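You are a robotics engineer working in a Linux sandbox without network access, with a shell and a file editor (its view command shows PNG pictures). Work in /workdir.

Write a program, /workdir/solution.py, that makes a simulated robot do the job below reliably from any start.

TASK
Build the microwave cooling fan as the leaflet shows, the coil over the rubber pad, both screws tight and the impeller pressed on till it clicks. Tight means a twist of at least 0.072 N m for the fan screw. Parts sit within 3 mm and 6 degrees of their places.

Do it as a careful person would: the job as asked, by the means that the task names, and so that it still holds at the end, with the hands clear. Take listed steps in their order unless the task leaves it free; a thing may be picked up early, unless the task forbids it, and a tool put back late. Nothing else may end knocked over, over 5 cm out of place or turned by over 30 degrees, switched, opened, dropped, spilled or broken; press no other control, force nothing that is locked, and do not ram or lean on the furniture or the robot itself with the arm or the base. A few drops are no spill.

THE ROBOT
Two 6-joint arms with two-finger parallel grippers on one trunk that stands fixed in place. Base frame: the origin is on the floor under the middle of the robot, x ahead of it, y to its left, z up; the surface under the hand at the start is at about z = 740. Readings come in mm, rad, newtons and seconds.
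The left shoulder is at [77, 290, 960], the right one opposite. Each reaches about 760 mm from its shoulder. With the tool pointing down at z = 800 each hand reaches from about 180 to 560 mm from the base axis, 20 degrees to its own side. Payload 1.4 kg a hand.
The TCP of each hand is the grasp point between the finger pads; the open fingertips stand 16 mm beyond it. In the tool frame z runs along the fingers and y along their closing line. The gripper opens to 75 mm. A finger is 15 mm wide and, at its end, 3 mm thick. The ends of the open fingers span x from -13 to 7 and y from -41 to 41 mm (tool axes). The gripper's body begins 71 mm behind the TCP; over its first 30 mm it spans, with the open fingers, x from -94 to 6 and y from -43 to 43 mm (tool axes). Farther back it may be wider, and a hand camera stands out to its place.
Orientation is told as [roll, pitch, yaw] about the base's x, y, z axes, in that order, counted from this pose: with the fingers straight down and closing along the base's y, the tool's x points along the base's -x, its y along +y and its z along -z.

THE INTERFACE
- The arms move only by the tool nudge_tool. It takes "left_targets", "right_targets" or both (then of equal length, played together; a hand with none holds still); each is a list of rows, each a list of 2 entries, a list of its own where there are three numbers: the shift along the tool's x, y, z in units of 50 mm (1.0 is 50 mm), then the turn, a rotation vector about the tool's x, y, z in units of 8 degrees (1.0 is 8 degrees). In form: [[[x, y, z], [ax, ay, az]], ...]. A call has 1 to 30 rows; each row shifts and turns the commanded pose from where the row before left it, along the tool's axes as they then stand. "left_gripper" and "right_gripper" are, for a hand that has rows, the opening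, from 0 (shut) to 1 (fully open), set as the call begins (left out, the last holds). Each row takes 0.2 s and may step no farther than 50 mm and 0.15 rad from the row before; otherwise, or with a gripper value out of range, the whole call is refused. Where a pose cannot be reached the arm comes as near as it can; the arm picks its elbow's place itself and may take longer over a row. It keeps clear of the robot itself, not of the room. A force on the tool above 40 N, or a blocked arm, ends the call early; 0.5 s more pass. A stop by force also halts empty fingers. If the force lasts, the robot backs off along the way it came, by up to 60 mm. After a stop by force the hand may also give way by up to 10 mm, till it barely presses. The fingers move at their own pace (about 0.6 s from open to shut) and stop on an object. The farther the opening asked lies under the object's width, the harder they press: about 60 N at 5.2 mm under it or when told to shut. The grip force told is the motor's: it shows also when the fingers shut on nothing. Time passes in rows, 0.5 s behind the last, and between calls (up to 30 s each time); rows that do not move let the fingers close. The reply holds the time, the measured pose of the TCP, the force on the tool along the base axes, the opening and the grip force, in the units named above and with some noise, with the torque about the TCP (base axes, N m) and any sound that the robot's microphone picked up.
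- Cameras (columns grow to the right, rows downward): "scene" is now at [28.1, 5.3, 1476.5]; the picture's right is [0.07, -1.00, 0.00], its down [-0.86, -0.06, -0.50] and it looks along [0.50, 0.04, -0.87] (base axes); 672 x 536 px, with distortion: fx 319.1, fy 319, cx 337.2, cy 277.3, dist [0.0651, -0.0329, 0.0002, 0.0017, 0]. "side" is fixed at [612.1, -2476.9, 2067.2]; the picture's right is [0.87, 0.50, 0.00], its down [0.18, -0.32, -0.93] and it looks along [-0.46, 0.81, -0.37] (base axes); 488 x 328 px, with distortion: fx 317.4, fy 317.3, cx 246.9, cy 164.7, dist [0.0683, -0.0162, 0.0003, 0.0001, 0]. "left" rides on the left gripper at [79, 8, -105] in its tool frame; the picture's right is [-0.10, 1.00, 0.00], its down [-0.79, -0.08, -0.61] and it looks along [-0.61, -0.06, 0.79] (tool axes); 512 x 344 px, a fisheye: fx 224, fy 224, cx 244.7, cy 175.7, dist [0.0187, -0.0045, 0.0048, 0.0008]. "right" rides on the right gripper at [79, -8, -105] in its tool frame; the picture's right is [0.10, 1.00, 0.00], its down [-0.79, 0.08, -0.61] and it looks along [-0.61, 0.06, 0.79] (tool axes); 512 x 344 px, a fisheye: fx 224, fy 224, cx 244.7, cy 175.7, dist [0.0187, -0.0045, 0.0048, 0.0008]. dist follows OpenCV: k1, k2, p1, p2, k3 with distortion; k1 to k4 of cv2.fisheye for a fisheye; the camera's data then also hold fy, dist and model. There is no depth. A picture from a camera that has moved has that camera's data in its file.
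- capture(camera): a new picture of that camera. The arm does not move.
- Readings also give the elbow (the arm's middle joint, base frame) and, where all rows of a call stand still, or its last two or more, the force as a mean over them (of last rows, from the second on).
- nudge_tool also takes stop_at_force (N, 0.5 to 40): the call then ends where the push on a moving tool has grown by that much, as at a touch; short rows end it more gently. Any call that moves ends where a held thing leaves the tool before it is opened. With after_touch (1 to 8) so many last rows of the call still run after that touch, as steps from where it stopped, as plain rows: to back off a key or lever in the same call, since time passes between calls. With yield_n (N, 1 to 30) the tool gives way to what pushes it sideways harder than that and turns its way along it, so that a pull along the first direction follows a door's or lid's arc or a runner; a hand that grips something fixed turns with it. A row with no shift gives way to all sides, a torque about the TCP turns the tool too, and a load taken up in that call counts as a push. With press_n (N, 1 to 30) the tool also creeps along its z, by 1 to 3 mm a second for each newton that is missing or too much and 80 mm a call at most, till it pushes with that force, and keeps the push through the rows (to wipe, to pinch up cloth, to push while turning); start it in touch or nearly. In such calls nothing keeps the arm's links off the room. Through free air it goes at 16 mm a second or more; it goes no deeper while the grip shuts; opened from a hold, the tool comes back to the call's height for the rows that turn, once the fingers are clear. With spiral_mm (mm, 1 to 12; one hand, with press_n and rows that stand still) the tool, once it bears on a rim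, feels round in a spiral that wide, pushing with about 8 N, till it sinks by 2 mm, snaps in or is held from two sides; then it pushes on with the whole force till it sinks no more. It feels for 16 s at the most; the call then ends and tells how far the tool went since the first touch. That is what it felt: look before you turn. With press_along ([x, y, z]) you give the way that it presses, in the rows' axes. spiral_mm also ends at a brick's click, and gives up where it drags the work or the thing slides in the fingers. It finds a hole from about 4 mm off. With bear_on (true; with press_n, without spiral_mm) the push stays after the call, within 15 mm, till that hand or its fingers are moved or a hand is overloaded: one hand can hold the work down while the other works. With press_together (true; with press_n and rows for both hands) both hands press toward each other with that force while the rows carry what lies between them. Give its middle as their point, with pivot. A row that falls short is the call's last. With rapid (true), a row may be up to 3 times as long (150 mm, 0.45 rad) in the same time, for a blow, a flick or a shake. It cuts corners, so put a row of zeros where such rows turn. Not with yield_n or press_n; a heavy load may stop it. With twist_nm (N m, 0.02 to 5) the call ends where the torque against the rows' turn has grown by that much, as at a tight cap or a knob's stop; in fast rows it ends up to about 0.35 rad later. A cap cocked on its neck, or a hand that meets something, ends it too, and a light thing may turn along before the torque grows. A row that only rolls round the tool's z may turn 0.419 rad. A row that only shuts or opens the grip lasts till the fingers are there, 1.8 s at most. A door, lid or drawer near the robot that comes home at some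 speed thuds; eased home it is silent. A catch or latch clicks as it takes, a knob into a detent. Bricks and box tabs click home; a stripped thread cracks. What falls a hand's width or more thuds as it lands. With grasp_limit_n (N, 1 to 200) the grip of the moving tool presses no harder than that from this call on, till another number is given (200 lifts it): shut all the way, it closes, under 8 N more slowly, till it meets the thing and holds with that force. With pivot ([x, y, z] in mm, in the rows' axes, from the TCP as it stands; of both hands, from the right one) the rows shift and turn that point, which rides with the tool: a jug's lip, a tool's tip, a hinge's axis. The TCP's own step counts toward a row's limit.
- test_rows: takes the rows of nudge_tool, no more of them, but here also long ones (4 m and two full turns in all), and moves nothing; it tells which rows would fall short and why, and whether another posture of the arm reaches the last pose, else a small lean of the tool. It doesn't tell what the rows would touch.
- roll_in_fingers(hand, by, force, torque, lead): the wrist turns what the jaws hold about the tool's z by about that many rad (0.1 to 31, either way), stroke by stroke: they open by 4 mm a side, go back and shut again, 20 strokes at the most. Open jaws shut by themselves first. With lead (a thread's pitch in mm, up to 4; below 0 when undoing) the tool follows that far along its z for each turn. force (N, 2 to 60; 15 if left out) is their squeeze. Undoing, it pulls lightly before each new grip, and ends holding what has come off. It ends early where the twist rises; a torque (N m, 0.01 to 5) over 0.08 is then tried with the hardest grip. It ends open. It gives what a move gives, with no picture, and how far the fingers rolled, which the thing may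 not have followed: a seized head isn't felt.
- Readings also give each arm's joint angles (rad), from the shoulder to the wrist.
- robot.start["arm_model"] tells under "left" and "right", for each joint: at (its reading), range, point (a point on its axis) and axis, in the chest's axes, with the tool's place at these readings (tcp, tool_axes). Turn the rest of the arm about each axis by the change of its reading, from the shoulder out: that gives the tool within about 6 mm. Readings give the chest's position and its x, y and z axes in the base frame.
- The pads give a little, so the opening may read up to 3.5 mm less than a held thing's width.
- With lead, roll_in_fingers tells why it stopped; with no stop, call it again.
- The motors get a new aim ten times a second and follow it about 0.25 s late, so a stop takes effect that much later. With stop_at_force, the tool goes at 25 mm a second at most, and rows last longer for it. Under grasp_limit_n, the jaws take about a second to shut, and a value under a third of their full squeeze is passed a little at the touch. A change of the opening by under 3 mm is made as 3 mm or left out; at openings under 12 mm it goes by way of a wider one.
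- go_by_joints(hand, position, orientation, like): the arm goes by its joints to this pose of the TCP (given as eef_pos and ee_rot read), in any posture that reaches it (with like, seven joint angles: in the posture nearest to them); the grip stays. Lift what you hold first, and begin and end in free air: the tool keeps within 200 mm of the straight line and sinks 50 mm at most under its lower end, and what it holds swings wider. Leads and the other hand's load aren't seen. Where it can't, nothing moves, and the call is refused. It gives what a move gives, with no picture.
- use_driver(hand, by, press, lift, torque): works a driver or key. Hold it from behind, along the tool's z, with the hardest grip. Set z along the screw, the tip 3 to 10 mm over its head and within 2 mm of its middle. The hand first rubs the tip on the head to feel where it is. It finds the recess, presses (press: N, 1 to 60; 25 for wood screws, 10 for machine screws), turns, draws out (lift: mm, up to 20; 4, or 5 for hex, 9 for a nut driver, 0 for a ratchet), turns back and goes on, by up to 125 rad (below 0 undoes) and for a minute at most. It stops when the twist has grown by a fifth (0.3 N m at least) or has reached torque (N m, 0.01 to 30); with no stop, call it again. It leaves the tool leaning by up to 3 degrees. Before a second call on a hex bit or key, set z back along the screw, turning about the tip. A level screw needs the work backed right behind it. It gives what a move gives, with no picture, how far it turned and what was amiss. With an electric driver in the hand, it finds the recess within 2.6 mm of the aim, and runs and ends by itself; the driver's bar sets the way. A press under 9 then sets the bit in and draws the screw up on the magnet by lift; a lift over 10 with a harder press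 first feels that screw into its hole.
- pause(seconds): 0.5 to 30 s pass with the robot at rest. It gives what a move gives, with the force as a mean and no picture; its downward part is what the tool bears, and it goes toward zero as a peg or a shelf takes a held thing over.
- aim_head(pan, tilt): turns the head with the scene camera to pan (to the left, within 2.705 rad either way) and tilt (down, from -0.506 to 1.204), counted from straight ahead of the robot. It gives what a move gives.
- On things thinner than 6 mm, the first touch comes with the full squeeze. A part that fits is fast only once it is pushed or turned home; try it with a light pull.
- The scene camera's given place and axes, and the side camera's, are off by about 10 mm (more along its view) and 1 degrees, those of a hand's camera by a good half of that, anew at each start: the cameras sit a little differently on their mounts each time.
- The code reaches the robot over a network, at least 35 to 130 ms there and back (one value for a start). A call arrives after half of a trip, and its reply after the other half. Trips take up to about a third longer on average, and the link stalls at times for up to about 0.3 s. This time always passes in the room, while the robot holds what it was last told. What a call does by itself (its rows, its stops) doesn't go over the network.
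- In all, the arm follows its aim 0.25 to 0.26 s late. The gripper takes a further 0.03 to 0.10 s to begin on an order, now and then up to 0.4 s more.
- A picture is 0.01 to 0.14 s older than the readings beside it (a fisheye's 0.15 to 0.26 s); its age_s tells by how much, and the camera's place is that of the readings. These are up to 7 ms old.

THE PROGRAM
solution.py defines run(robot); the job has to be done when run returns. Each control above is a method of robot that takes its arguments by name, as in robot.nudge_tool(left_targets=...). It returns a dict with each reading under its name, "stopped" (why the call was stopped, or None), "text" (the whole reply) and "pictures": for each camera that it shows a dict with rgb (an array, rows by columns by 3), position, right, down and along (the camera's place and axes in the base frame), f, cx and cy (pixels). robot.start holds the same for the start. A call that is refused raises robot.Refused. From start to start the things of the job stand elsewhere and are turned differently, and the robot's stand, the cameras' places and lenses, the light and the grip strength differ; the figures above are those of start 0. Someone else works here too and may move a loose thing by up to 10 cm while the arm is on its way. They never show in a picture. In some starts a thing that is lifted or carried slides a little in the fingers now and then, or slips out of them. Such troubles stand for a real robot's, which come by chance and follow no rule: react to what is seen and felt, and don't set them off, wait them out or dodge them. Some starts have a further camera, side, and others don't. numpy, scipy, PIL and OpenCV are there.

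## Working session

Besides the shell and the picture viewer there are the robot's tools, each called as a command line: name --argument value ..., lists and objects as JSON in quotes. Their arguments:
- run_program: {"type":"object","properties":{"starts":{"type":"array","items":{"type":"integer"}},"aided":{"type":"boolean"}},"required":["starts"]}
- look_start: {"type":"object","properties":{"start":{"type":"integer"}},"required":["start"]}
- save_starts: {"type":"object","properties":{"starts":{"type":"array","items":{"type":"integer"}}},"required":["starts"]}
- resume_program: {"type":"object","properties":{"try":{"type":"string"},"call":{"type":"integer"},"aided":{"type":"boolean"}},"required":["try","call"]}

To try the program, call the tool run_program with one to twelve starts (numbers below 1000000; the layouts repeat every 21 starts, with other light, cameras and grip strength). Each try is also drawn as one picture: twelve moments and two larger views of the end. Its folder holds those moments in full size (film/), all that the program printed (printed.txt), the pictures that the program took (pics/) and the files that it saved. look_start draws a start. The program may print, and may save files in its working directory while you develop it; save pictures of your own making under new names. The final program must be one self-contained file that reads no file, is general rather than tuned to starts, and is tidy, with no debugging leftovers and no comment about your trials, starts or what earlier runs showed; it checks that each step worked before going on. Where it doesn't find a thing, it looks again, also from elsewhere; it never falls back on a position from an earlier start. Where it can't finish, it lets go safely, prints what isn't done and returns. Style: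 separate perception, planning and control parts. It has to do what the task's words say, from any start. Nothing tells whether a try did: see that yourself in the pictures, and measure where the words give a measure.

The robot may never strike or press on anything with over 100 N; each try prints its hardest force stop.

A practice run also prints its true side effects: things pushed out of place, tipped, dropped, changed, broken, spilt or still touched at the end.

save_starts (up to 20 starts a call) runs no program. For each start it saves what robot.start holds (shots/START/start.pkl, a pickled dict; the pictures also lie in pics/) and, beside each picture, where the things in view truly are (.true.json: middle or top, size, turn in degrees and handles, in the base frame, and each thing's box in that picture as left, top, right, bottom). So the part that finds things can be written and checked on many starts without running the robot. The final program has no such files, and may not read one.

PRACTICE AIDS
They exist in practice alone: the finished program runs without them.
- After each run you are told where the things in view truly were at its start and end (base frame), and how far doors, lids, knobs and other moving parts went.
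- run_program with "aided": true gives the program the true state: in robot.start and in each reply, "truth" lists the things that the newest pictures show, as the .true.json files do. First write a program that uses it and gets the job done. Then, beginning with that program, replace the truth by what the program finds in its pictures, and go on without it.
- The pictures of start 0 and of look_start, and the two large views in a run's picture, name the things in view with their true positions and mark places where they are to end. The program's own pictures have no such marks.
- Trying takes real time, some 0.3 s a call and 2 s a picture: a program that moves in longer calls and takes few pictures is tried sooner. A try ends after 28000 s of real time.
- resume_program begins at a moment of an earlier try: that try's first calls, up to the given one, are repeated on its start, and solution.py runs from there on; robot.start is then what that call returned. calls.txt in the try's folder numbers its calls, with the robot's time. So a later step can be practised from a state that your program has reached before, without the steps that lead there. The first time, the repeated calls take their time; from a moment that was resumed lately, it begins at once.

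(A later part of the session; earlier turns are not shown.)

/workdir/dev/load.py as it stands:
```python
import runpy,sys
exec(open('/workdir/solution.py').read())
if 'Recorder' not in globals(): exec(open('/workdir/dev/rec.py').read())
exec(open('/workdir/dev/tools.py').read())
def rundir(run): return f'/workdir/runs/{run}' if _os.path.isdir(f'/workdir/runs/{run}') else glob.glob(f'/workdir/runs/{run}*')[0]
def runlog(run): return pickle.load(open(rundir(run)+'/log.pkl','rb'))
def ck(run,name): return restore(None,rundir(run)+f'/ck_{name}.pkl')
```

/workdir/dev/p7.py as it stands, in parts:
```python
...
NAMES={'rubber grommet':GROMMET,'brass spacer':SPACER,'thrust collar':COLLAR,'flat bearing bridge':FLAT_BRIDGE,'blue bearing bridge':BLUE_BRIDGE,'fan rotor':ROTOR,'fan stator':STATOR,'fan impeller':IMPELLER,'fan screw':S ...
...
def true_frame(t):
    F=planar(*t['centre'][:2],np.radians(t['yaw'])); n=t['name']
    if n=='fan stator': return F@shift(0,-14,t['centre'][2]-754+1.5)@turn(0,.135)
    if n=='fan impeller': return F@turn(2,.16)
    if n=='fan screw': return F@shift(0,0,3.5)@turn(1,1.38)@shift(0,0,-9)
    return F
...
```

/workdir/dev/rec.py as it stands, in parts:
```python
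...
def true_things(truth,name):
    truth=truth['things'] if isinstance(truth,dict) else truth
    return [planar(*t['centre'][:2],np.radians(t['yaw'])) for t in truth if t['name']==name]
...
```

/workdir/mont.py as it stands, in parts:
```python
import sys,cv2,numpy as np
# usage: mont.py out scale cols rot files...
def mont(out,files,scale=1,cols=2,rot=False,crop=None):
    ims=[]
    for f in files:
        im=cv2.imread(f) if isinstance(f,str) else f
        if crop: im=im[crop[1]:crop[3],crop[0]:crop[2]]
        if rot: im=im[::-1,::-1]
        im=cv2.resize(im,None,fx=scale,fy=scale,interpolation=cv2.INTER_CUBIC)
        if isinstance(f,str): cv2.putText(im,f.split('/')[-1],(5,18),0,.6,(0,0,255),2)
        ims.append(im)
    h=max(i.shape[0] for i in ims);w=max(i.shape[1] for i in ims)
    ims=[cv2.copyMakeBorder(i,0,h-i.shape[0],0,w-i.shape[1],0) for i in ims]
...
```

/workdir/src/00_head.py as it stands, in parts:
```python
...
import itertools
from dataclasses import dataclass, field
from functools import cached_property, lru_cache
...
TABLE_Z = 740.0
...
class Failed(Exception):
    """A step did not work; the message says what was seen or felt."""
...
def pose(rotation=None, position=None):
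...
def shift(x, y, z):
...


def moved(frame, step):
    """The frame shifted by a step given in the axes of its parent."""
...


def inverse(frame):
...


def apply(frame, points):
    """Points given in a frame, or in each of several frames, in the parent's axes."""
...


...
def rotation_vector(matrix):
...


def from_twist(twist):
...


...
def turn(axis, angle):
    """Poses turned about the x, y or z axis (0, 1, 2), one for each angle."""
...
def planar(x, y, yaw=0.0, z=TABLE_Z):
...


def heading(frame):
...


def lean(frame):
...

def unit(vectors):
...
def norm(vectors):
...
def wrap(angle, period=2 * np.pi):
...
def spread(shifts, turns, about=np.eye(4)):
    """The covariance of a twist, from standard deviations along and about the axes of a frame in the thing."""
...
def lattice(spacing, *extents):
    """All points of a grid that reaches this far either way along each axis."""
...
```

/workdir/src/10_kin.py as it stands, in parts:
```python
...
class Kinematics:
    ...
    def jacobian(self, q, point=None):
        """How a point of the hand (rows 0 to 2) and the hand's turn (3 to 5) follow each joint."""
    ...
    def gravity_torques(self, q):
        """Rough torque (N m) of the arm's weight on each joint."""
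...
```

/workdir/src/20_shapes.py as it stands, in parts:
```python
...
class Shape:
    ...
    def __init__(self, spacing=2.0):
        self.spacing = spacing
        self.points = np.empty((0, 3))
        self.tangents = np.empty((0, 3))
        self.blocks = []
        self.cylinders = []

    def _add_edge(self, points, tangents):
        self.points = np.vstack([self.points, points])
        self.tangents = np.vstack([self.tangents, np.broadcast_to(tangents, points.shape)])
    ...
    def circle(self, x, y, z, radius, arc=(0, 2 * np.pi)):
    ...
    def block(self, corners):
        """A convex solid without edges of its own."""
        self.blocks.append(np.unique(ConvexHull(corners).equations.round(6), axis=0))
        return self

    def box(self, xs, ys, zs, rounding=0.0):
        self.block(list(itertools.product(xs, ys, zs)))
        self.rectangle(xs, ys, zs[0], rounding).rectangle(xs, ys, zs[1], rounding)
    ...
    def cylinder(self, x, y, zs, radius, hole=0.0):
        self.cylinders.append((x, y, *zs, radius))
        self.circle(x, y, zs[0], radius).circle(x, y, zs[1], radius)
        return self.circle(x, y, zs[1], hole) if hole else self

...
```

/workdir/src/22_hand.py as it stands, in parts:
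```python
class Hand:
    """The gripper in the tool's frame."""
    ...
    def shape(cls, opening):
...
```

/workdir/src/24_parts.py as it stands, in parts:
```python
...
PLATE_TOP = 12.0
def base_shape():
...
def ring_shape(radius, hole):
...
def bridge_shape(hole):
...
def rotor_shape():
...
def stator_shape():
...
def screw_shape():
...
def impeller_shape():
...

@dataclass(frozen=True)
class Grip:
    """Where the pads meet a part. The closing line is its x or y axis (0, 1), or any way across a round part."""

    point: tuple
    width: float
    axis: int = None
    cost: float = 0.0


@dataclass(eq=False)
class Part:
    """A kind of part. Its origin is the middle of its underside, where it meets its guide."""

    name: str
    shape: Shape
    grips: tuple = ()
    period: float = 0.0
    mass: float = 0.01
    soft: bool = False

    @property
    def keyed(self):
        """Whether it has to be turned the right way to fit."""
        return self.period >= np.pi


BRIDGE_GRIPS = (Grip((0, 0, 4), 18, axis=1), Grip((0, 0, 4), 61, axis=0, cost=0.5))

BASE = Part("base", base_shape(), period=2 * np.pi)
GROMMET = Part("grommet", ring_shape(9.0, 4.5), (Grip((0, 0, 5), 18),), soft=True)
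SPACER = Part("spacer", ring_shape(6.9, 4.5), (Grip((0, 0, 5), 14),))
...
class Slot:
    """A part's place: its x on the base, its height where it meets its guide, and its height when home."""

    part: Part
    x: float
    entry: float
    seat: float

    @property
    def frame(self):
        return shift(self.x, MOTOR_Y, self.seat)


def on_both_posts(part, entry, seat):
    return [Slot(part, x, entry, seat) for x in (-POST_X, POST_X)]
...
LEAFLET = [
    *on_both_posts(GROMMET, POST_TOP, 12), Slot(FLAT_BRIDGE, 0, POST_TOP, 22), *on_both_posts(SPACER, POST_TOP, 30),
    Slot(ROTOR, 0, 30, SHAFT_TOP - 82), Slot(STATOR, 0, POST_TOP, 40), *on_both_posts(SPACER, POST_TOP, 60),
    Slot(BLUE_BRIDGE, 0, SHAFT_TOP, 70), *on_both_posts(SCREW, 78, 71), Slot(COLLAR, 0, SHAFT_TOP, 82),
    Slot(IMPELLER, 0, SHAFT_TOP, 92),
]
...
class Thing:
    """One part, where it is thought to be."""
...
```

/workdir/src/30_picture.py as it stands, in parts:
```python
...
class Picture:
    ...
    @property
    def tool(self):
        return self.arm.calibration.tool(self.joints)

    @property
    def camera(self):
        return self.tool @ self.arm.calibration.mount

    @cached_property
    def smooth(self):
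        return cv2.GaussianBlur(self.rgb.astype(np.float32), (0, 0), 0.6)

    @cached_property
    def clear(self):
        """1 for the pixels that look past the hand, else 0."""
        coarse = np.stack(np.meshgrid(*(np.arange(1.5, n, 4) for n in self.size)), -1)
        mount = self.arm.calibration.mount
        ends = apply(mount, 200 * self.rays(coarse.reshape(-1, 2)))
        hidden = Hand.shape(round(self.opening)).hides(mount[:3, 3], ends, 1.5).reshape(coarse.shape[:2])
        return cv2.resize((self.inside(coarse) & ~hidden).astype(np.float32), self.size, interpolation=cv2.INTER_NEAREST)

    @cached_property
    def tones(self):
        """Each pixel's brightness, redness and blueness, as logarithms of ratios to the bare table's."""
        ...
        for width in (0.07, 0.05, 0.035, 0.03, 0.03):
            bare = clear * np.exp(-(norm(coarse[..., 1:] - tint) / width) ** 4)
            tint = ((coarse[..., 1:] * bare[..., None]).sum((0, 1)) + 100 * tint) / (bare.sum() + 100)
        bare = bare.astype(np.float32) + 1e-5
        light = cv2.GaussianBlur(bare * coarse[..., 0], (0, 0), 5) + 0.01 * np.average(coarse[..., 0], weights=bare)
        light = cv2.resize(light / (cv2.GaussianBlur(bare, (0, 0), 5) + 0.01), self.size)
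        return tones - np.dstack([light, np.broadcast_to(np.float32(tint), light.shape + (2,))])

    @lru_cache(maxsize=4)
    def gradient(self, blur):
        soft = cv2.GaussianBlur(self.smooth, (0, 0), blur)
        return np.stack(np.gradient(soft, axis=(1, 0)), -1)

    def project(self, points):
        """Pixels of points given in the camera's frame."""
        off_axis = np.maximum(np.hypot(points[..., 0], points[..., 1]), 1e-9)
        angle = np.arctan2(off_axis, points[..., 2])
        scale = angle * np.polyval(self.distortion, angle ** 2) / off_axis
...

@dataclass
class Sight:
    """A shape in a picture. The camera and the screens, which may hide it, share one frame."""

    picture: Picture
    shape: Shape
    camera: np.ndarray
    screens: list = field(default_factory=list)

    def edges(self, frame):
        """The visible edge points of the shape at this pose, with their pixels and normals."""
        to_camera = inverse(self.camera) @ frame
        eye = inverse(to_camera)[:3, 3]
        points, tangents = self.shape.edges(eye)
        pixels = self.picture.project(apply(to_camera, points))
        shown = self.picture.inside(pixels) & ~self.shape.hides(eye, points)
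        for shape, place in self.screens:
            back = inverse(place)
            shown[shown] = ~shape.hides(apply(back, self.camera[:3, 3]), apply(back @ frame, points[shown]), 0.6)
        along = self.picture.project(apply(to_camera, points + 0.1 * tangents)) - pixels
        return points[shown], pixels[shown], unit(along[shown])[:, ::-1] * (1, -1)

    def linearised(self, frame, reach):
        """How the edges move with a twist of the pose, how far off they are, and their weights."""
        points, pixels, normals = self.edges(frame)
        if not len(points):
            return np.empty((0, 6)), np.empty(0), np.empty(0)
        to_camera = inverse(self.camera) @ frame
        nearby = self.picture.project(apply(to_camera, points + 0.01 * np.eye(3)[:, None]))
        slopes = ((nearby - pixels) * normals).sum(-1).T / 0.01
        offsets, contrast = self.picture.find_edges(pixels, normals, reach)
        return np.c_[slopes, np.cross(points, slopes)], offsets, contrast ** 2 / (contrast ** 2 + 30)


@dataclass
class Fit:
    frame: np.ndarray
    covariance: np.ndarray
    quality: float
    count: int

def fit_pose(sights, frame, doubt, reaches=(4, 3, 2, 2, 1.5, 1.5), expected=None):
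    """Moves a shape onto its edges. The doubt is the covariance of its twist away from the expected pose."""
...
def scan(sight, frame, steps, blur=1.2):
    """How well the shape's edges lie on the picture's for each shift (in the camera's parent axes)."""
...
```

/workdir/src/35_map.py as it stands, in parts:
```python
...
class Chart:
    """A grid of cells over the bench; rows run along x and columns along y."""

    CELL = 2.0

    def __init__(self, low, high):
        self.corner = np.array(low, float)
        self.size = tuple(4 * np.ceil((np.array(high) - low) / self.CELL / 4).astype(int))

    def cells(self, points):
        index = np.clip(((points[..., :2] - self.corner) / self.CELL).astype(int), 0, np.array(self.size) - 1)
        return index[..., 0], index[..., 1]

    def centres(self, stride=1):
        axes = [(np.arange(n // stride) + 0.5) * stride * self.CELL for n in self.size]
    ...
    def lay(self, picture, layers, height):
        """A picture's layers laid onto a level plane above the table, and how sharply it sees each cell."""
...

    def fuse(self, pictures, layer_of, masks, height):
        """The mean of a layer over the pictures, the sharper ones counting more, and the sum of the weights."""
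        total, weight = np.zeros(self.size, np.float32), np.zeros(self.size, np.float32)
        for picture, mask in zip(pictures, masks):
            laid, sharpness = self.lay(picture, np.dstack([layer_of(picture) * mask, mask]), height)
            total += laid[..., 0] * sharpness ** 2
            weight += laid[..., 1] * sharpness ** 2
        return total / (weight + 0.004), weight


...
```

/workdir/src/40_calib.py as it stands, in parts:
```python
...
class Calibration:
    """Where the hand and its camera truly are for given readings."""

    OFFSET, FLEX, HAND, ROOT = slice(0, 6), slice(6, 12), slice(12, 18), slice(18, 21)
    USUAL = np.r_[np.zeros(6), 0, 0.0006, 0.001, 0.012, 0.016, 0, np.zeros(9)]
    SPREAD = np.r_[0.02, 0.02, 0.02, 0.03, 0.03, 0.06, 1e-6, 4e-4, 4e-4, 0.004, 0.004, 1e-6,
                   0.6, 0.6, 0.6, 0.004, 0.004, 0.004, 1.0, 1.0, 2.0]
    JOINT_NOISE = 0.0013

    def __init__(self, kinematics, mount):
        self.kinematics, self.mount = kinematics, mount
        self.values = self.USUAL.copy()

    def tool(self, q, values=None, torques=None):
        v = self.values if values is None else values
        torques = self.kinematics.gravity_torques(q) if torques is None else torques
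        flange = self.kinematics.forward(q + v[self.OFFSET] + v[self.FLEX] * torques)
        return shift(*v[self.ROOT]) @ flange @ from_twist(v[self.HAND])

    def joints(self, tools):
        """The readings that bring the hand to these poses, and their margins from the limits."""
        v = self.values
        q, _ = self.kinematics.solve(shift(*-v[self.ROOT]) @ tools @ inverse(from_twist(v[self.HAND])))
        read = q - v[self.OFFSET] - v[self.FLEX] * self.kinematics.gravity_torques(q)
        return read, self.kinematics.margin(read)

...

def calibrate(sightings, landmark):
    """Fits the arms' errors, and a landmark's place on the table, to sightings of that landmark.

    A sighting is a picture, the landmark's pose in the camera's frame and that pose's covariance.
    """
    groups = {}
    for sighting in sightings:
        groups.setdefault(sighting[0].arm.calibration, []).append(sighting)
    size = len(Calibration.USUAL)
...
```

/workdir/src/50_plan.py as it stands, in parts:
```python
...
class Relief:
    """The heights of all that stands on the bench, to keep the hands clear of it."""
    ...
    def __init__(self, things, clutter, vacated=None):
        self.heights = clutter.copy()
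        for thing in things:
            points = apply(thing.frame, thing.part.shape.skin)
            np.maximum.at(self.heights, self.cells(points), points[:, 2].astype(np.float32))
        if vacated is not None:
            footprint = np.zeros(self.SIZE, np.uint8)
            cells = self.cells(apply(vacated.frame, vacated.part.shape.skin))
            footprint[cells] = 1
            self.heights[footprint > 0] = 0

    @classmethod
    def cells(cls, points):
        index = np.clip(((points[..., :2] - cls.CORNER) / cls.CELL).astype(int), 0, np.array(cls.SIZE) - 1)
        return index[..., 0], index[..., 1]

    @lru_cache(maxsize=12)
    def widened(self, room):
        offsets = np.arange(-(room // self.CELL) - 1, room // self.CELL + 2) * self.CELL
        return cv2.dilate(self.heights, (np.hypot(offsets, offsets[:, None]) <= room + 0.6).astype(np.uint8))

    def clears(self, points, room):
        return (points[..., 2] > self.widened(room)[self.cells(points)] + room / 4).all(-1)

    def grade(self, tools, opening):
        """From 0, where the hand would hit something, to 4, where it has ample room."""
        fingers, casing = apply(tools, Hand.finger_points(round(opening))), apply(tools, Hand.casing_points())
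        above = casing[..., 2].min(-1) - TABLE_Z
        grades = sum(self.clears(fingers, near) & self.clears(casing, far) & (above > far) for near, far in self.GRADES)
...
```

```bash
cd /workdir; python - <<'E'
s=open('src/20_shapes.py').read()
s=s.replace('''        self.cylinders = []

''','''        self.cylinders = []
        self.hulls = []

''',1)
s=s.replace('''axis=0))
        return self

    def box''','''axis=0))
        self.hulls.append(np.array(corners, float))
        return self

    def box''')
s=s.replace('''        self.cylinders.append((x, y, *zs, radius))
''','''        self.cylinders.append((x, y, *zs, radius))
        self.hulls.append(np.array([(x + radius * np.cos(a), y + radius * np.sin(a), z) for a in np.arange(12) * np.pi / 6 for z in zs]))
''')
s=s.replace('''    @cached_property
    def skin(self):''','''    @cached_property
    def ball(self):
        """The middle and the radius of a ball that holds the shape."""
        middle = (self.points.min(0) + self.points.max(0)) / 2
        return middle, norm(self.points - middle).max()

    @cached_property
    def skin(self):''')
open('src/20_shapes.py','w').write(s)

s=open('src/24_parts.py').read()
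s=s.replace('''@dataclass(eq=False)
class Part:''','''@dataclass(frozen=True)
class Colour:
    """Ranges of brightness, redness and blueness, counted from the bare table's."""

    brightness: tuple = (-9, 9)
    redness: tuple = (-9, 9)
    blueness: tuple = (-9, 9)


BARE = Colour((-0.45, 0.3), (-0.05, 0.06), (-0.07, 0.055))
STEEL = Colour((-0.5, 9), (-0.18, 0), (0.12, 0.32))
IRON = Colour((-1.4, 0), (-0.18, 0.02), (0.08, 0.35))
GREY = Colour((-1.3, 9), (-0.16, 0.03), (0.045, 0.3))
CREAM = Colour((0.1, 9), (-0.16, 0), (0.05, 0.19))
BLACK = Colour((-9, -0.95), (-0.2, 0.15), (-0.1, 0.4))
BLUE = Colour(blueness=(0.33, 9))
RED = Colour(redness=(0.33, 9), blueness=(-0.15, 9))
YELLOW = Colour(blueness=(-9, -0.3))


@dataclass(frozen=True)
class Patch:
    """A part's colour as seen from above, at which height it shows, and over which range of the part's y."""

    colour: Colour
    height: float
    ys: tuple = (-99, 99)


@dataclass(eq=False)
class Part:''')
s=s.replace('''    shape: Shape
    grips: tuple = ()
''','''    shape: Shape
    patches: tuple
    grips: tuple = ()
''').replace('''    soft: bool = False
''','''    soft: bool = False
    rest: np.ndarray = field(default_factory=lambda: np.eye(4))
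''')
i=s.index('BASE = Part'); j=s.index('@dataclass(frozen=True)\nclass Slot')
s=s[:i]+'''RING_GRIPS = (Grip((0, 0, 5), 14),)

BASE = Part("base", base_shape(), (Patch(STEEL, PLATE_TOP),), period=2 * np.pi)
GROMMET = Part("grommet", ring_shape(9.0, 4.5), (Patch(BLACK, 6),), (Grip((0, 0, 5), 18),), soft=True)
SPACER = Part("spacer", ring_shape(6.9, 4.5), (Patch(YELLOW, 6),), RING_GRIPS)
COLLAR = Part("collar", ring_shape(7.0, 3.5), (Patch(RED, 6),), RING_GRIPS)
FLAT_BRIDGE = Part("flat bridge", bridge_shape(4.5).circle(0, 0, 8, 5.6).circle(0, 0, 8, 3.4), (Patch(STEEL, 7),),
                   BRIDGE_GRIPS, np.pi, 0.03)
BLUE_BRIDGE = Part("blue bridge", bridge_shape(2.9).cylinder(0, 0, (8, 12), 7.8, hole=3.2), (Patch(BLUE, 7),),
                   BRIDGE_GRIPS, np.pi, 0.03)
ROTOR = Part("rotor", rotor_shape(), (Patch(GREY, 28), Patch(GREY, 36)), (Grip((0, 0, 58), 6),), mass=0.08)
STATOR = Part("stator", stator_shape(), (Patch(IRON, 20, (-21, 18)), Patch(YELLOW, 27, (23, 45))),
              (Grip((0, 7, 11), 59, axis=0), Grip((0, 13.2, 11), 67.3, axis=1, cost=2.0)), 2 * np.pi, 0.3,
              rest=shift(0, 0, 2.8) @ turn(0, 0.135))
SCREW = Part("screw", screw_shape(), (Patch(GREY, 4),), (Grip((0, 0, 15.8), 8.6),),
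             rest=shift(0, 0, 3.7) @ turn(1, 1.42) @ shift(0, 0, -9))
IMPELLER = Part("impeller", impeller_shape(), (Patch(CREAM, 10),), (Grip((0, 0, 23), 22.6),), 0.4 * np.pi, 0.03)


'''+s[j:]
s=s.replace('''    part: Part
    frame: np.ndarray
''','''    part: Part
    frame: np.ndarray

    @property
    def middle(self):
        return apply(self.frame, self.part.shape.ball[0])

    @property
    def radius(self):
        return self.part.shape.ball[1]
''')
open('src/24_parts.py','w').write(s)

s=open('src/30_picture.py').read()
s=s.replace('''    @lru_cache(maxsize=4)
    def gradient''','''    def share(self, colour):
        """How well each pixel has this colour, from 0 to 1."""
        out = 1.0
        for channel, ((low, high), softness) in enumerate(zip(astuple(colour), (0.2, 0.05, 0.05))):
            tone = self.tones[..., channel]
            out = out * np.clip(np.minimum(tone - low, high - tone) / softness + 0.5, 0, 1)
        return out

    def beside(self, things):
        """1 for the pixels that show neither the hand nor these things, else 0."""
        mask, back = self.clear.copy(), inverse(self.camera)
        for thing in things:
            for corners in thing.part.shape.hulls:
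                points = apply(back @ thing.frame, corners)
                if points[:, 2].min() > 0:
                    outline = cv2.convexHull(np.rint(self.project(points)).astype(np.int32))
                    cv2.polylines(cv2.fillConvexPoly(mask, outline, 0), [outline], True, 0, 3)
        return mask

    @lru_cache(maxsize=12)
    def gradient''').replace('''    @lru_cache(maxsize=4)
    def gradient''','''    @lru_cache(maxsize=12)
    def gradient''')
s+='''

def locate(sights, frame, steps, doubt, turns=(np.eye(4),), reaches=(3, 2, 2, 1.5, 1.5)):
    """Fits a shape, beginning at whichever of the shifts and turns suits the pictures best."""
    starts = [frame @ turned for turned in turns]
    blur = 1.2 if len(steps) < 2 or norm(steps[1] - steps[0]) < 1.6 else 1.8
    scores = np.array([sum(scan(sight, start, steps, blur) for sight in sights) for start in starts])
    which, step = np.unravel_index(scores.argmax(), scores.shape)
    return fit_pose(sights, moved(starts[which], steps[step]), doubt, reaches)
'''
open('src/30_picture.py','w').write(s)
s=open('src/00_head.py').read().replace('import dataclass, field','import astuple, dataclass, field'); open('src/00_head.py','w').write(s)

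s=open('src/35_map.py').read()
s=s[:s.index('    def fuse')]+'''    def fuse(self, pictures, masks, colour, height):
        """How well each cell has a colour, the sharper pictures counting more; and how well it is seen."""
        total, weight = np.zeros(self.size, np.float32), np.zeros(self.size, np.float32)
        for picture, mask in zip(pictures, masks):
            laid, sharpness = self.lay(picture, np.dstack([picture.share(colour) * mask, mask]), height)
            total += laid[..., 0] * sharpness ** 2
            weight += laid[..., 1] * sharpness ** 2
        return total / (weight + 1e-4), weight

    @classmethod
    def around(cls, point, reach):
        return cls(point[:2] - reach, point[:2] + reach)

    @classmethod
    def disc(cls, radius):
        offsets = np.arange(-(radius // cls.CELL), radius // cls.CELL + 1) * cls.CELL
        return (np.hypot(offsets, offsets[:, None]) <= radius).astype(np.uint8)

    @classmethod
    def footprint(cls, points, reach):
        """The cells under these points, in a square of cells whose middle is the origin."""
        half = int(reach / cls.CELL) + 1
        out = np.zeros((2 * half + 1, 2 * half + 1), np.float32)
        out[tuple(np.rint(points[:, :2] / cls.CELL).astype(int).T + half)] = 1
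        return out


BENCH = Chart((120, -600), (840, 600))


def search(part, rest, pictures, masks, chart, count, yaws=None):
    """The likeliest poses of a part, with their scores: its colours should show within a rim of bare table."""
    layers = [chart.fuse(pictures, masks, patch.colour, patch.height) for patch in part.patches]
    bare, seen = chart.fuse(pictures, masks, BARE, part.patches[0].height)
    taken = (1 - bare) * (seen > 1e-3)
    if yaws is None:
        period = part.period if lean(rest) < 1 else 2 * np.pi
        yaws = np.arange(0, period, np.clip(4 / part.shape.ball[1], 0.09, 0.4)) if period else [0.0]
    skin, reach = part.shape.skin, norm(apply(rest, part.shape.skin)[:, :2]).max() + 10
    scores = np.zeros((len(yaws), *chart.size), np.float32)
    for score, yaw in zip(scores, yaws):
        points = apply(turn(2, yaw) @ rest, skin)
        for patch, (layer, _) in zip(part.patches, layers):
            inside = chart.footprint(points[(skin[:, 1] > patch.ys[0]) & (skin[:, 1] < patch.ys[1])], reach)
            score += cv2.filter2D(layer, -1, inside / inside.sum() / len(layers), borderType=cv2.BORDER_CONSTANT)
        whole = chart.footprint(points, reach)
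        rim = cv2.dilate(whole, chart.disc(9)) - cv2.dilate(whole, chart.disc(3))
        score -= 0.7 * cv2.filter2D(taken, -1, rim / rim.sum(), borderType=cv2.BORDER_CONSTANT)
    best, centres, found = scores.max(0), chart.centres(), []
    for _ in range(count):
        cell = np.unravel_index(best.argmax(), best.shape)
        found.append((best[cell], planar(*centres[cell], yaws[scores[:, cell[0], cell[1]].argmax()]) @ rest))
        best[norm(centres - centres[cell]) < 12] = -1
    return found


def map_clutter(pictures, things):
    """The heights of whatever else stands on the bench, and the cells that are bare table."""
    masks = [picture.beside(things) for picture in pictures]
    bare, seen = BENCH.fuse(pictures, masks, BARE, 1)
    bare = cv2.morphologyEx((bare > 0.5).astype(np.uint8), cv2.MORPH_OPEN, BENCH.disc(4))
    outline = max(cv2.findContours(bare, cv2.RETR_EXTERNAL, cv2.CHAIN_APPROX_SIMPLE)[0], key=cv2.contourArea)
    top = cv2.erode(cv2.fillConvexPoly(np.zeros_like(bare), cv2.convexHull(outline), 1), BENCH.disc(6))
    heights, standing = np.zeros(BENCH.size, np.float32), top * (1 - bare) * (seen > 1e-4)
    for level, ceiling in ((3, 11), (11, 20), (20, 32), (32, 45), (45, 90)):
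        open_air, seen = BENCH.fuse(pictures, masks, BARE, level)
        heights[(standing > 0) & (open_air < 0.3) & (seen > 1e-4)] = TABLE_Z + ceiling
    heights = cv2.morphologyEx(heights, cv2.MORPH_OPEN, np.ones((2, 2), np.uint8))
    covered = top * (1 - bare)
    for thing in things:
        covered[norm(BENCH.centres() - thing.middle[:2]) < thing.radius] = 0
    core = cv2.distanceTransform(covered, cv2.DIST_L2, 5) > 55 / BENCH.CELL
    near_core = cv2.distanceTransform(1 - core.astype(np.uint8), cv2.DIST_L2, 5) < 90 / BENCH.CELL
    heights[near_core & (cv2.morphologyEx(covered, cv2.MORPH_OPEN, BENCH.disc(10)) > 0)] = TABLE_Z + 300
    return heights, bare * top > 0
'''
open('src/35_map.py','w').write(s)

s=open('src/40_calib.py').read()
s=s.replace("slice(18, 21)","slice(18, 24)").replace("0.016, 0, np.zeros(9)]","0.014, 0, np.zeros(12)]").replace("0.001, 0.012, 0.014","0.001, 0.010, 0.015")
s=s.replace('''0.02, 0.02, 0.02, 0.03, 0.03, 0.06, 1e-6''','''0.03, 0.02, 0.02, 0.04, 0.03, 0.06, 1e-6''').replace("0.6, 0.6, 0.6, 0.004, 0.004, 0.004, 1.0, 1.0, 2.0]","0.8, 0.6, 0.6, 0.004, 0.007, 0.004, 1.0, 1.0, 3.0, 0.004, 0.007, 1e-6]")
s=s.replace("        return shift(*v[self.ROOT]) @ flange @ from_twist(v[self.HAND])","        return self._trunk(v) @ flange @ from_twist(v[self.HAND])")
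s=s.replace("shift(*-v[self.ROOT]) @ tools","inverse(self._trunk(v)) @ tools")
s=s.replace('''    def tool(self, q''','''    def _trunk(self, values):
        return shift(*self.kinematics.root) @ from_twist(values[self.ROOT]) @ shift(*-self.kinematics.root)

    def tool(self, q''')
s=s[:s.index('def calibrate')]+'''@dataclass
class Sighting:
    """A thing's pose in a camera's frame, and the covariance of that pose."""

    picture: Picture
    thing: Thing
    seen: np.ndarray
    covariance: np.ndarray


def calibrate(sightings):
    """Fits the arms' errors, and the places of the sighted things on the table, to the sightings."""
    things = list(dict.fromkeys(s.thing for s in sightings))
    calibrations = list(dict.fromkeys(s.picture.arm.calibration for s in sightings))
    frames, count = np.array([thing.frame for thing in things]), 3 * len(things)

    def misfit_of(calibration):
        group = [s for s in sightings if s.picture.arm.calibration is calibration]
        index = [things.index(s.thing) for s in group]
        joints = np.array([s.picture.joints for s in group])
        torques = calibration.kinematics.gravity_torques(joints)
        seen = calibration.mount @ np.array([s.seen for s in group])
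        jacobians = calibration.kinematics.jacobian(joints, frames[index, :3, 3]) * Calibration.JOINT_NOISE
        local = np.array([np.kron(np.eye(2), frame[:3, :3].T) for frame in frames[index]]) @ jacobians
        noise = np.array([s.covariance for s in group]) + local @ local.swapaxes(1, 2) + spread(0.3, 0.003)
        whiten = np.linalg.inv(np.linalg.cholesky(noise))

        def misfit(scaled, places):
            tools = calibration.tool(joints, Calibration.USUAL + scaled * Calibration.SPREAD, torques)
            error = inverse(places[index]) @ tools @ seen
            return (whiten @ np.c_[error[:, :3, 3], rotation_vector(error[:, :3, :3])][..., None]).ravel()
        return misfit

    def places_of(x):
        steps = x[:count].reshape(-1, 3)
        places = turn(2, steps[:, 2] / 100) @ frames
        places[:, :3, 3] = frames[:, :3, 3] + steps * (1, 1, 0)
        return places

    def residuals(x):
        places = places_of(x)
        errors = np.concatenate([f(scaled, places) for f, scaled in zip(misfits, np.split(x[count:], len(misfits)))])
        return np.r_[errors / (1 + (errors / 2.5) ** 2) ** 0.3, x[:count] / 100, x[count:]]

    misfits = [misfit_of(calibration) for calibration in calibrations]
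    start = np.r_[np.zeros(count), np.concatenate([(c.values - c.USUAL) / c.SPREAD for c in calibrations])]
    solution = least_squares(residuals, start, method="lm", max_nfev=10 * len(start), ftol=1e-3).x
    for calibration, scaled in zip(calibrations, np.split(solution[count:], len(calibrations))):
        calibration.values = Calibration.USUAL + scaled * Calibration.SPREAD
    for thing, place in zip(things, places_of(solution)):
        thing.frame = place
'''
open('src/40_calib.py','w').write(s)

s=open('src/50_plan.py').read()
s=s.replace('''    CELL = 2.0
    CORNER = np.array([40.0, -700.0])
    SIZE = (450, 700)
''','').replace('self.cells(','BENCH.cells(').replace('self.SIZE','BENCH.size')
i=s.index('    @classmethod\n    def cells'); j=s.index('    def clears')
s=s[:i]+'''    @lru_cache(maxsize=12)
    def widened(self, room):
        return cv2.dilate(self.heights, BENCH.disc(room + 0.6))

'''+s[j:]
open('src/50_plan.py','w').write(s)
E
cat > src/45_bench.py <<'E'

# ======================================================================
# Perception: what stands where
# ======================================================================

class Bench:
    """What is known of the bench: the base with what is built on it, the loose parts and all else."""

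    SEARCH_ORDER = (STATOR, IMPELLER, BLUE_BRIDGE, ROTOR, FLAT_BRIDGE, COLLAR, SPACER, GROMMET, SCREW)
    LANDMARKS = (BLUE_BRIDGE, FLAT_BRIDGE, COLLAR, SPACER, GROMMET)
    LEAST_SCORE = 0.1

    def __init__(self):
        self.base = None
        self.built = []
        self.loose = []
        self.clutter = np.zeros(BENCH.size, np.float32)
        self.bare = np.zeros(BENCH.size, bool)

    @property
    def assembly(self):
        return [self.base] + [Thing(thing.part, self.base.frame @ thing.frame) for thing in self.built]

    @property
    def things(self):
        return self.assembly + self.loose

    def relief(self, without=None):
        return Relief([thing for thing in self.things if thing is not without], self.clutter, without)

    def missing(self, part):
        """How many parts of this kind are neither built in nor known on the bench."""
        return sum(slot.part is part for slot in LEAFLET) - sum(thing.part is part for thing in self.things)

    def sight(self, picture, thing, held=None):
        """A thing in a picture, with the hand and whatever else may hide it."""
        camera = picture.camera
        screens = [(Hand.shape(round(picture.opening)), picture.tool)]
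        way = thing.middle - camera[:3, 3]
        for other in self.things + [held] * (held is not None):
            offset = other.middle - camera[:3, 3]
            aside = norm(offset - way * np.clip(offset @ way / (way @ way), 0, 1))
            if aside < thing.radius + other.radius and (other.part is not thing.part or norm(offset - way) > 8):
                screens.append((other.part.shape, other.frame))
        return Sight(picture, thing.part.shape, camera, screens)

    def best_sights(self, pictures, thing, count):
        """The sights that show most of a thing, and from nearest."""
        distances = [norm(picture.camera[:3, 3] - thing.middle) for picture in pictures]
        sights = [(self.sight(picture, thing), d) for picture, d in zip(pictures, distances) if d < 560]
        shown = np.array([len(sight.edges(thing.frame)[0]) for sight, _ in sights])
        merits = shown / np.array([d for _, d in sights]) ** 2
        return [sights[i][0] for i in np.argsort(-merits)[:count] if shown[i] > max(0.5 * shown.max(), 12)]

    def find_base(self, pictures):
        """Finds the base in pictures of arms that are not calibrated yet, and calibrates them by it."""
        masks = [picture.clear for picture in pictures]
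        half_turn = np.arange(0, np.pi, 0.17)
        rough = search(BASE, np.eye(4), pictures, masks, BENCH, 1, half_turn)[0][1]
        self.base = Thing(BASE, rough)
        both_ways = []
        for sight in self.best_sights(pictures, self.base, 9):
            yaws = heading(rough) + np.arange(-3, 4) * 0.08
            frame = search(BASE, np.eye(4), [sight.picture], [sight.picture.clear], Chart.around(rough[:3, 3], 140), 1, yaws)[0][1]
            way = unit(frame[:3, 3] - sight.camera[:3, 3])
            steps = np.vstack([lattice(2.5, 8, 8, 0) + depth * way for depth in (-20, 0, 20)])
            both_ways.append([(sight, locate([sight], frame @ turn(2, flip), steps, spread(10, 0.06), turn(2, [-0.05, 0, 0.05]),
                                             (6, 5, 4, 3, 2, 2, 1.5, 1.5))) for flip in (0, np.pi)])
        fits = max(zip(*both_ways), key=lambda fits: sum(fit.quality ** 3 for _, fit in fits), default=())
        fits = [(sight, fit) for sight, fit in fits if fit.quality > 0.6]
        if not fits:
            raise Failed("the fan's base is not to be seen")
        best = max(fits, key=lambda pair: pair[1].quality)[1].frame
        self.base.frame = planar(*best[:2, 3], heading(best))
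        calibrate([Sighting(sight.picture, self.base, inverse(sight.camera) @ fit.frame, fit.covariance) for sight, fit in fits])

    def refine(self, pictures, reach):
        """Calibrates the arms by the base and by the small flat parts, each sought this far from its place."""
        sightings = []
        for sight in self.best_sights(pictures, self.base, 20):
            fit = locate([sight], self.base.frame, lattice(2, reach, reach, 0), spread(8, 0.04), reaches=(5, 4, 3, 2, 1.5, 1.5))
            if fit.quality > 0.58:
                sightings.append(Sighting(sight.picture, self.base, inverse(sight.camera) @ fit.frame, 1.5 * fit.covariance))
        for thing in [thing for thing in self.loose if thing.part in self.LANDMARKS]:
            for sight in self.best_sights(pictures, thing, 7):
                fit = locate([sight], thing.frame, lattice(1.5, 5, 5, 0), spread((4, 4, 0.1), (1e-3, 1e-3, 0.05)))
                way = inverse(fit.frame) @ sight.camera[:, 3]
                covariance = spread(0.003 * norm(way), 1.0)
                covariance[:3, :3] += 0.01 * np.outer(way[:3], way[:3])
                if fit.quality > 0.5:
                    sightings.append(Sighting(sight.picture, thing, inverse(sight.camera) @ fit.frame, covariance))
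        if sightings:
            calibrate(sightings)

    def find(self, part, pictures, chart=BENCH, rests=None):
        """Adds those of the missing parts of a kind that the pictures show."""
        masks = [picture.beside(self.things) for picture in pictures]
        rated = []
        for rest in rests or [part.rest]:
            for score, frame in search(part, rest, pictures, masks, chart, self.missing(part) + 2):
                thing = Thing(part, frame)
                sights = self.best_sights(pictures, thing, 4) if score > self.LEAST_SCORE else []
                if sights:
                    quality = self.settle(thing, sights)
                    rated.append((score + quality, thing)); DBG.append((part.name,score,quality,thing))
        for merit, thing in sorted(rated, key=lambda pair: -pair[0]):
            if merit > 0.7 and self.missing(part) and all(norm(thing.middle - other.middle) > 9 for other in self.things):
                self.loose.append(thing)

    @staticmethod
    def settle(thing, sights):
        """Fits a thing that lies on the table to its sights. Returns how well they show it, each by itself."""
        upright = pose(thing.frame[:3, :3].T, thing.part.shape.ball[0])
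        tilt = 0.12 if thing.part is STATOR else 1e-3
        swing = 4 / thing.radius * (thing.part.period > 0 or lean(thing.frame) > 1)
        turns = upright @ turn(2, np.unique(np.array([-0.7, 0, 0.7]) * swing)) @ inverse(upright)
        doubt = spread((3, 3, 0.5 + 30 * tilt), (tilt, tilt, swing + 1e-3), upright)
        thing.frame = locate(sights, thing.frame, lattice(1.5, 5, 5, 0), doubt, turns).frame
        return np.mean([fit_pose([sight], thing.frame, spread(1.5, 1e-3), (3, 2, 1.5)).quality for sight in sights])

    def survey(self, pictures):
        """Finds the missing parts, and maps what else stands about."""
        for part in self.SEARCH_ORDER:
            if self.missing(part):
                self.find(part, pictures)
        self.clutter, self.bare = map_clutter(pictures, self.things)
DBG=[]
E
cat > dev/p9.py <<'E'
exec(open('/workdir/dev/p7.py').read().split("if __name__")[0])
def compare(b,T):
    Bt=true_things(T,'fan base')[0]; G=b.base.frame@inverse(Bt); out=[]; used=set()
    for t in T:
        part=NAMES.get(t['name'])
        if part in(None,BASE): continue
        F=G@true_frame(t); m=apply(F,part.shape.ball[0]); c=[(norm((x.middle-m)[:2]),x) for x in b.loose if x.part is part]; d,x=min(c,key=lambda c:c[0],default=(999,None))
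        if d>12: out.append('MISSED %s %s'%(part.name,m[:2].round()))
        else:
            used.add(x); e=wrap(heading(x.frame)-heading(F),part.period) if part.period else np.arccos(min(1,x.frame[:3,2]@F[:3,2]))
            if d>4 or abs(e)>.25: out.append('%s off %.0f %.2f'%(part.name,d,e))
    return out+['FALSE %s %s'%(x.part.name,x.middle[:2].round()) for x in b.loose if x not in used]
def chart_image(b,P):
    im=np.dstack([b.bare*70+np.clip((b.clutter-740)*2,0,150)*(b.clutter>0),b.bare*70+(b.clutter>0)*100,b.bare*70+(b.clutter>1000)*255]).astype(np.uint8)
    for t in b.things: im[BENCH.cells(apply(t.frame,t.part.shape.skin))]=(255,255,255)
    return im[::-1,::-1]
if __name__=='__main__':
  ims=[]; ST={}
  for k in map(int,sys.argv[1:]):
    arms,P,T=ck(f'016_start{k}','survey'); del DBG[:]
    for a in arms.values(): a.calibration.values=Calibration.USUAL.copy()
    b=Bench(); t=[time.process_time()]; b.find_base([p for p in P if p.tag in('first','park')]); t.append(time.process_time()); b.refine(P,16); b.refine(P,4); t.append(time.process_time()); b.survey(P); t.append(time.process_time()); b.refine(P,2); t.append(time.process_time())
    print(k,np.diff(t).round(1),compare(b,T)); ims.append(chart_image(b,P))
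    for n,s,q,x in DBG: ST.setdefault((n,x in b.loose),[]).append((s,q))
  for k,v in sorted(ST.items()): print(k,len(v),'score',np.percentile(v,[0,50,100],axis=0).T[0],'quality',np.percentile(v,[0,50,100],axis=0).T[1])
  mont('v/a.png',ims,.8,4)
E
./build.sh; rm -f v/a.png; python dev/p9.py 0 1 2 3 4 5 6 7 8 9 10
```

```text
0 [1.7 0.8 9.7 1.3] ['rotor off 4 0.00', 'impeller off 10 -0.03', 'MISSED screw [ 547. -201.]', 'MISSED screw [668. -56.]', 'FALSE screw [127. 103.]', 'FALSE screw [127.  92.]']
1 [1.5 0.8 8.6 1.2] ['MISSED screw [ 368. -130.]', 'MISSED screw [ 427. -181.]', 'impeller off 5 -0.01', 'FALSE screw [ 644. -176.]']
2 [1.2 1.  9.  1.2] ['MISSED grommet [596.   9.]', 'MISSED spacer [625. 276.]', 'MISSED rotor [460. 135.]', 'MISSED stator [379. 221.]', 'blue bridge off 1 0.28', 'impeller off 5 -0.03', 'MISSED screw [ 624. -166.]', 'MISSED screw [ 384. -190.]', 'FALSE rotor [138. 529.]', 'FALSE grommet [133. 453.]', 'FALSE screw [129. 434.]', 'FALSE screw [ 841. -322.]']
3 [1.6 0.8 9.7 1.4] ['MISSED screw [ 323. -114.]', 'MISSED rotor [613.  56.]', 'screw off 5 2.77']
4 [1.7 0.7 9.7 1.3] ['MISSED screw [484.  32.]', 'MISSED screw [322.  60.]', 'FALSE screw [521. -99.]', 'FALSE screw [532. -97.]']
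5 [1.8 0.5 7.9 0.8] ['MISSED flat bridge [591. 236.]', 'MISSED rotor [512. 175.]', 'MISSED screw [310.  79.]', 'MISSED screw [216. -94.]', 'FALSE rotor [ 557. -589.]', 'FALSE screw [ 123. -334.]']Traceback (most recent call last):
  File "/workdir/dev/p9.py", line 22, in <module>
    b=Bench(); t=[time.process_time()]; b.find_base([p for p in P if p.tag in('first','park')]); t.append(time.process_time()); b.refine(P,16); b.refine(P,4); t.append(time.process_time()); b.survey(P); t.append(time.process_time()); b.refine(P,2); t.append(time.process_time())
                                        ~~~~~~~~~~~^^^^^^^^^^^^^^^^^^^^^^^^^^^^^^^^^^^^^^^^^^^^
  File "<string>", line 1063, in find_base
Failed: the fan's base is not to be seen
```

View /workdir/v/a.png

```text
The path /workdir/v/a.png does not exist. Please provide a valid path.
```

```bash
cd /workdir; cat > dev/p10.py <<'E'
exec(open('/workdir/dev/p7.py').read().split("if __name__")[0])
ims=[]
for k in(0,1,3,5):
    arms,P,T,B,S=ck(f'016_start{k}','cal'); Bt=true_things(T,'fan base')[0]; G=B@inverse(Bt); b=Bench(); b.base=Thing(BASE,B)
    for a in arms.values(): a.calibration.values=Calibration.USUAL.copy()
    b.find_base([p for p in P if p.tag in('first','park')]); b.refine(P,16); b.refine(P,4); G=b.base.frame@inverse(Bt)
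    for t in T:
        if t['name'] not in('fan screw','fan rotor'): continue
        part=NAMES[t['name']]; F=G@true_frame(t); x=Thing(part,F); row=[]; r=14 if part is SCREW else 30
        for s in b.best_sights(P,x,3):
            u=s.picture.project(apply(inverse(s.camera),x.middle)); c=cv2.getRectSubPix(s.picture.rgb,(2*r,2*r),tuple(u))[...,::-1]; row.append(cv2.resize(c,(120,120),interpolation=cv2.INTER_CUBIC)[::-1,::-1])
        ch=Chart.around(x.middle,30); M=[p.clear for p in P]; h=part.patches[0].height
        row+= [np.zeros((120,120,3),np.uint8)]*(3-len(row))
        row.append(cv2.resize((np.dstack([ch.fuse(P,M,GREY,h)[0],1-ch.fuse(P,M,BARE,h)[0],ch.fuse(P,M,GREY,h)[0]])*255).astype(np.uint8),(120,120))); ims.append(np.hstack(row))
        print(k,t['name'],'%.2f'%search(part,part.rest,P,M,ch,1)[0][0],end='; ')
mont('v/a.png',ims,1,3)
arms,P,T=ck(f'016_start6','survey'); F=[p for p in P if p.tag in('first','park')]
for a in arms.values(): a.calibration.values=Calibration.USUAL.copy()
print(search(BASE,np.eye(4),F,[p.clear for p in F],BENCH,1,np.arange(0,3.14,.17)))
mont('v/b.png',[np.hstack([p.rgb[...,::-1],(np.dstack([p.share(STEEL),p.share(BARE),0*p.clear])*255).astype(np.uint8)]) for p in(F[5],F[10])],.8,2,True)
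E
python dev/p10.py; python -c "
from mont import *
mont('v/a.png',['v/a.png','v/b.png'],1,1)"
```

```text
0 fan rotor 0.61; 0 fan screw 0.53; 0 fan screw 0.32; 1 fan screw 0.46; 1 fan screw 0.47; 1 fan rotor 0.64; 3 fan screw 0.49; 3 fan rotor 0.58; 3 fan screw 0.58; 5 fan rotor 0.45; 5 fan screw 0.41; 5 fan screw 0.47; [(np.float32(0.029810987), array([[   0.99,   -0.17,    0.  ,  629.  ],
       [   0.17,    0.99,    0.  , -211.  ],
       [   0.  ,    0.  ,    1.  ,  740.  ],
       [   0.  ,    0.  ,    0.  ,    1.  ]]))]
```

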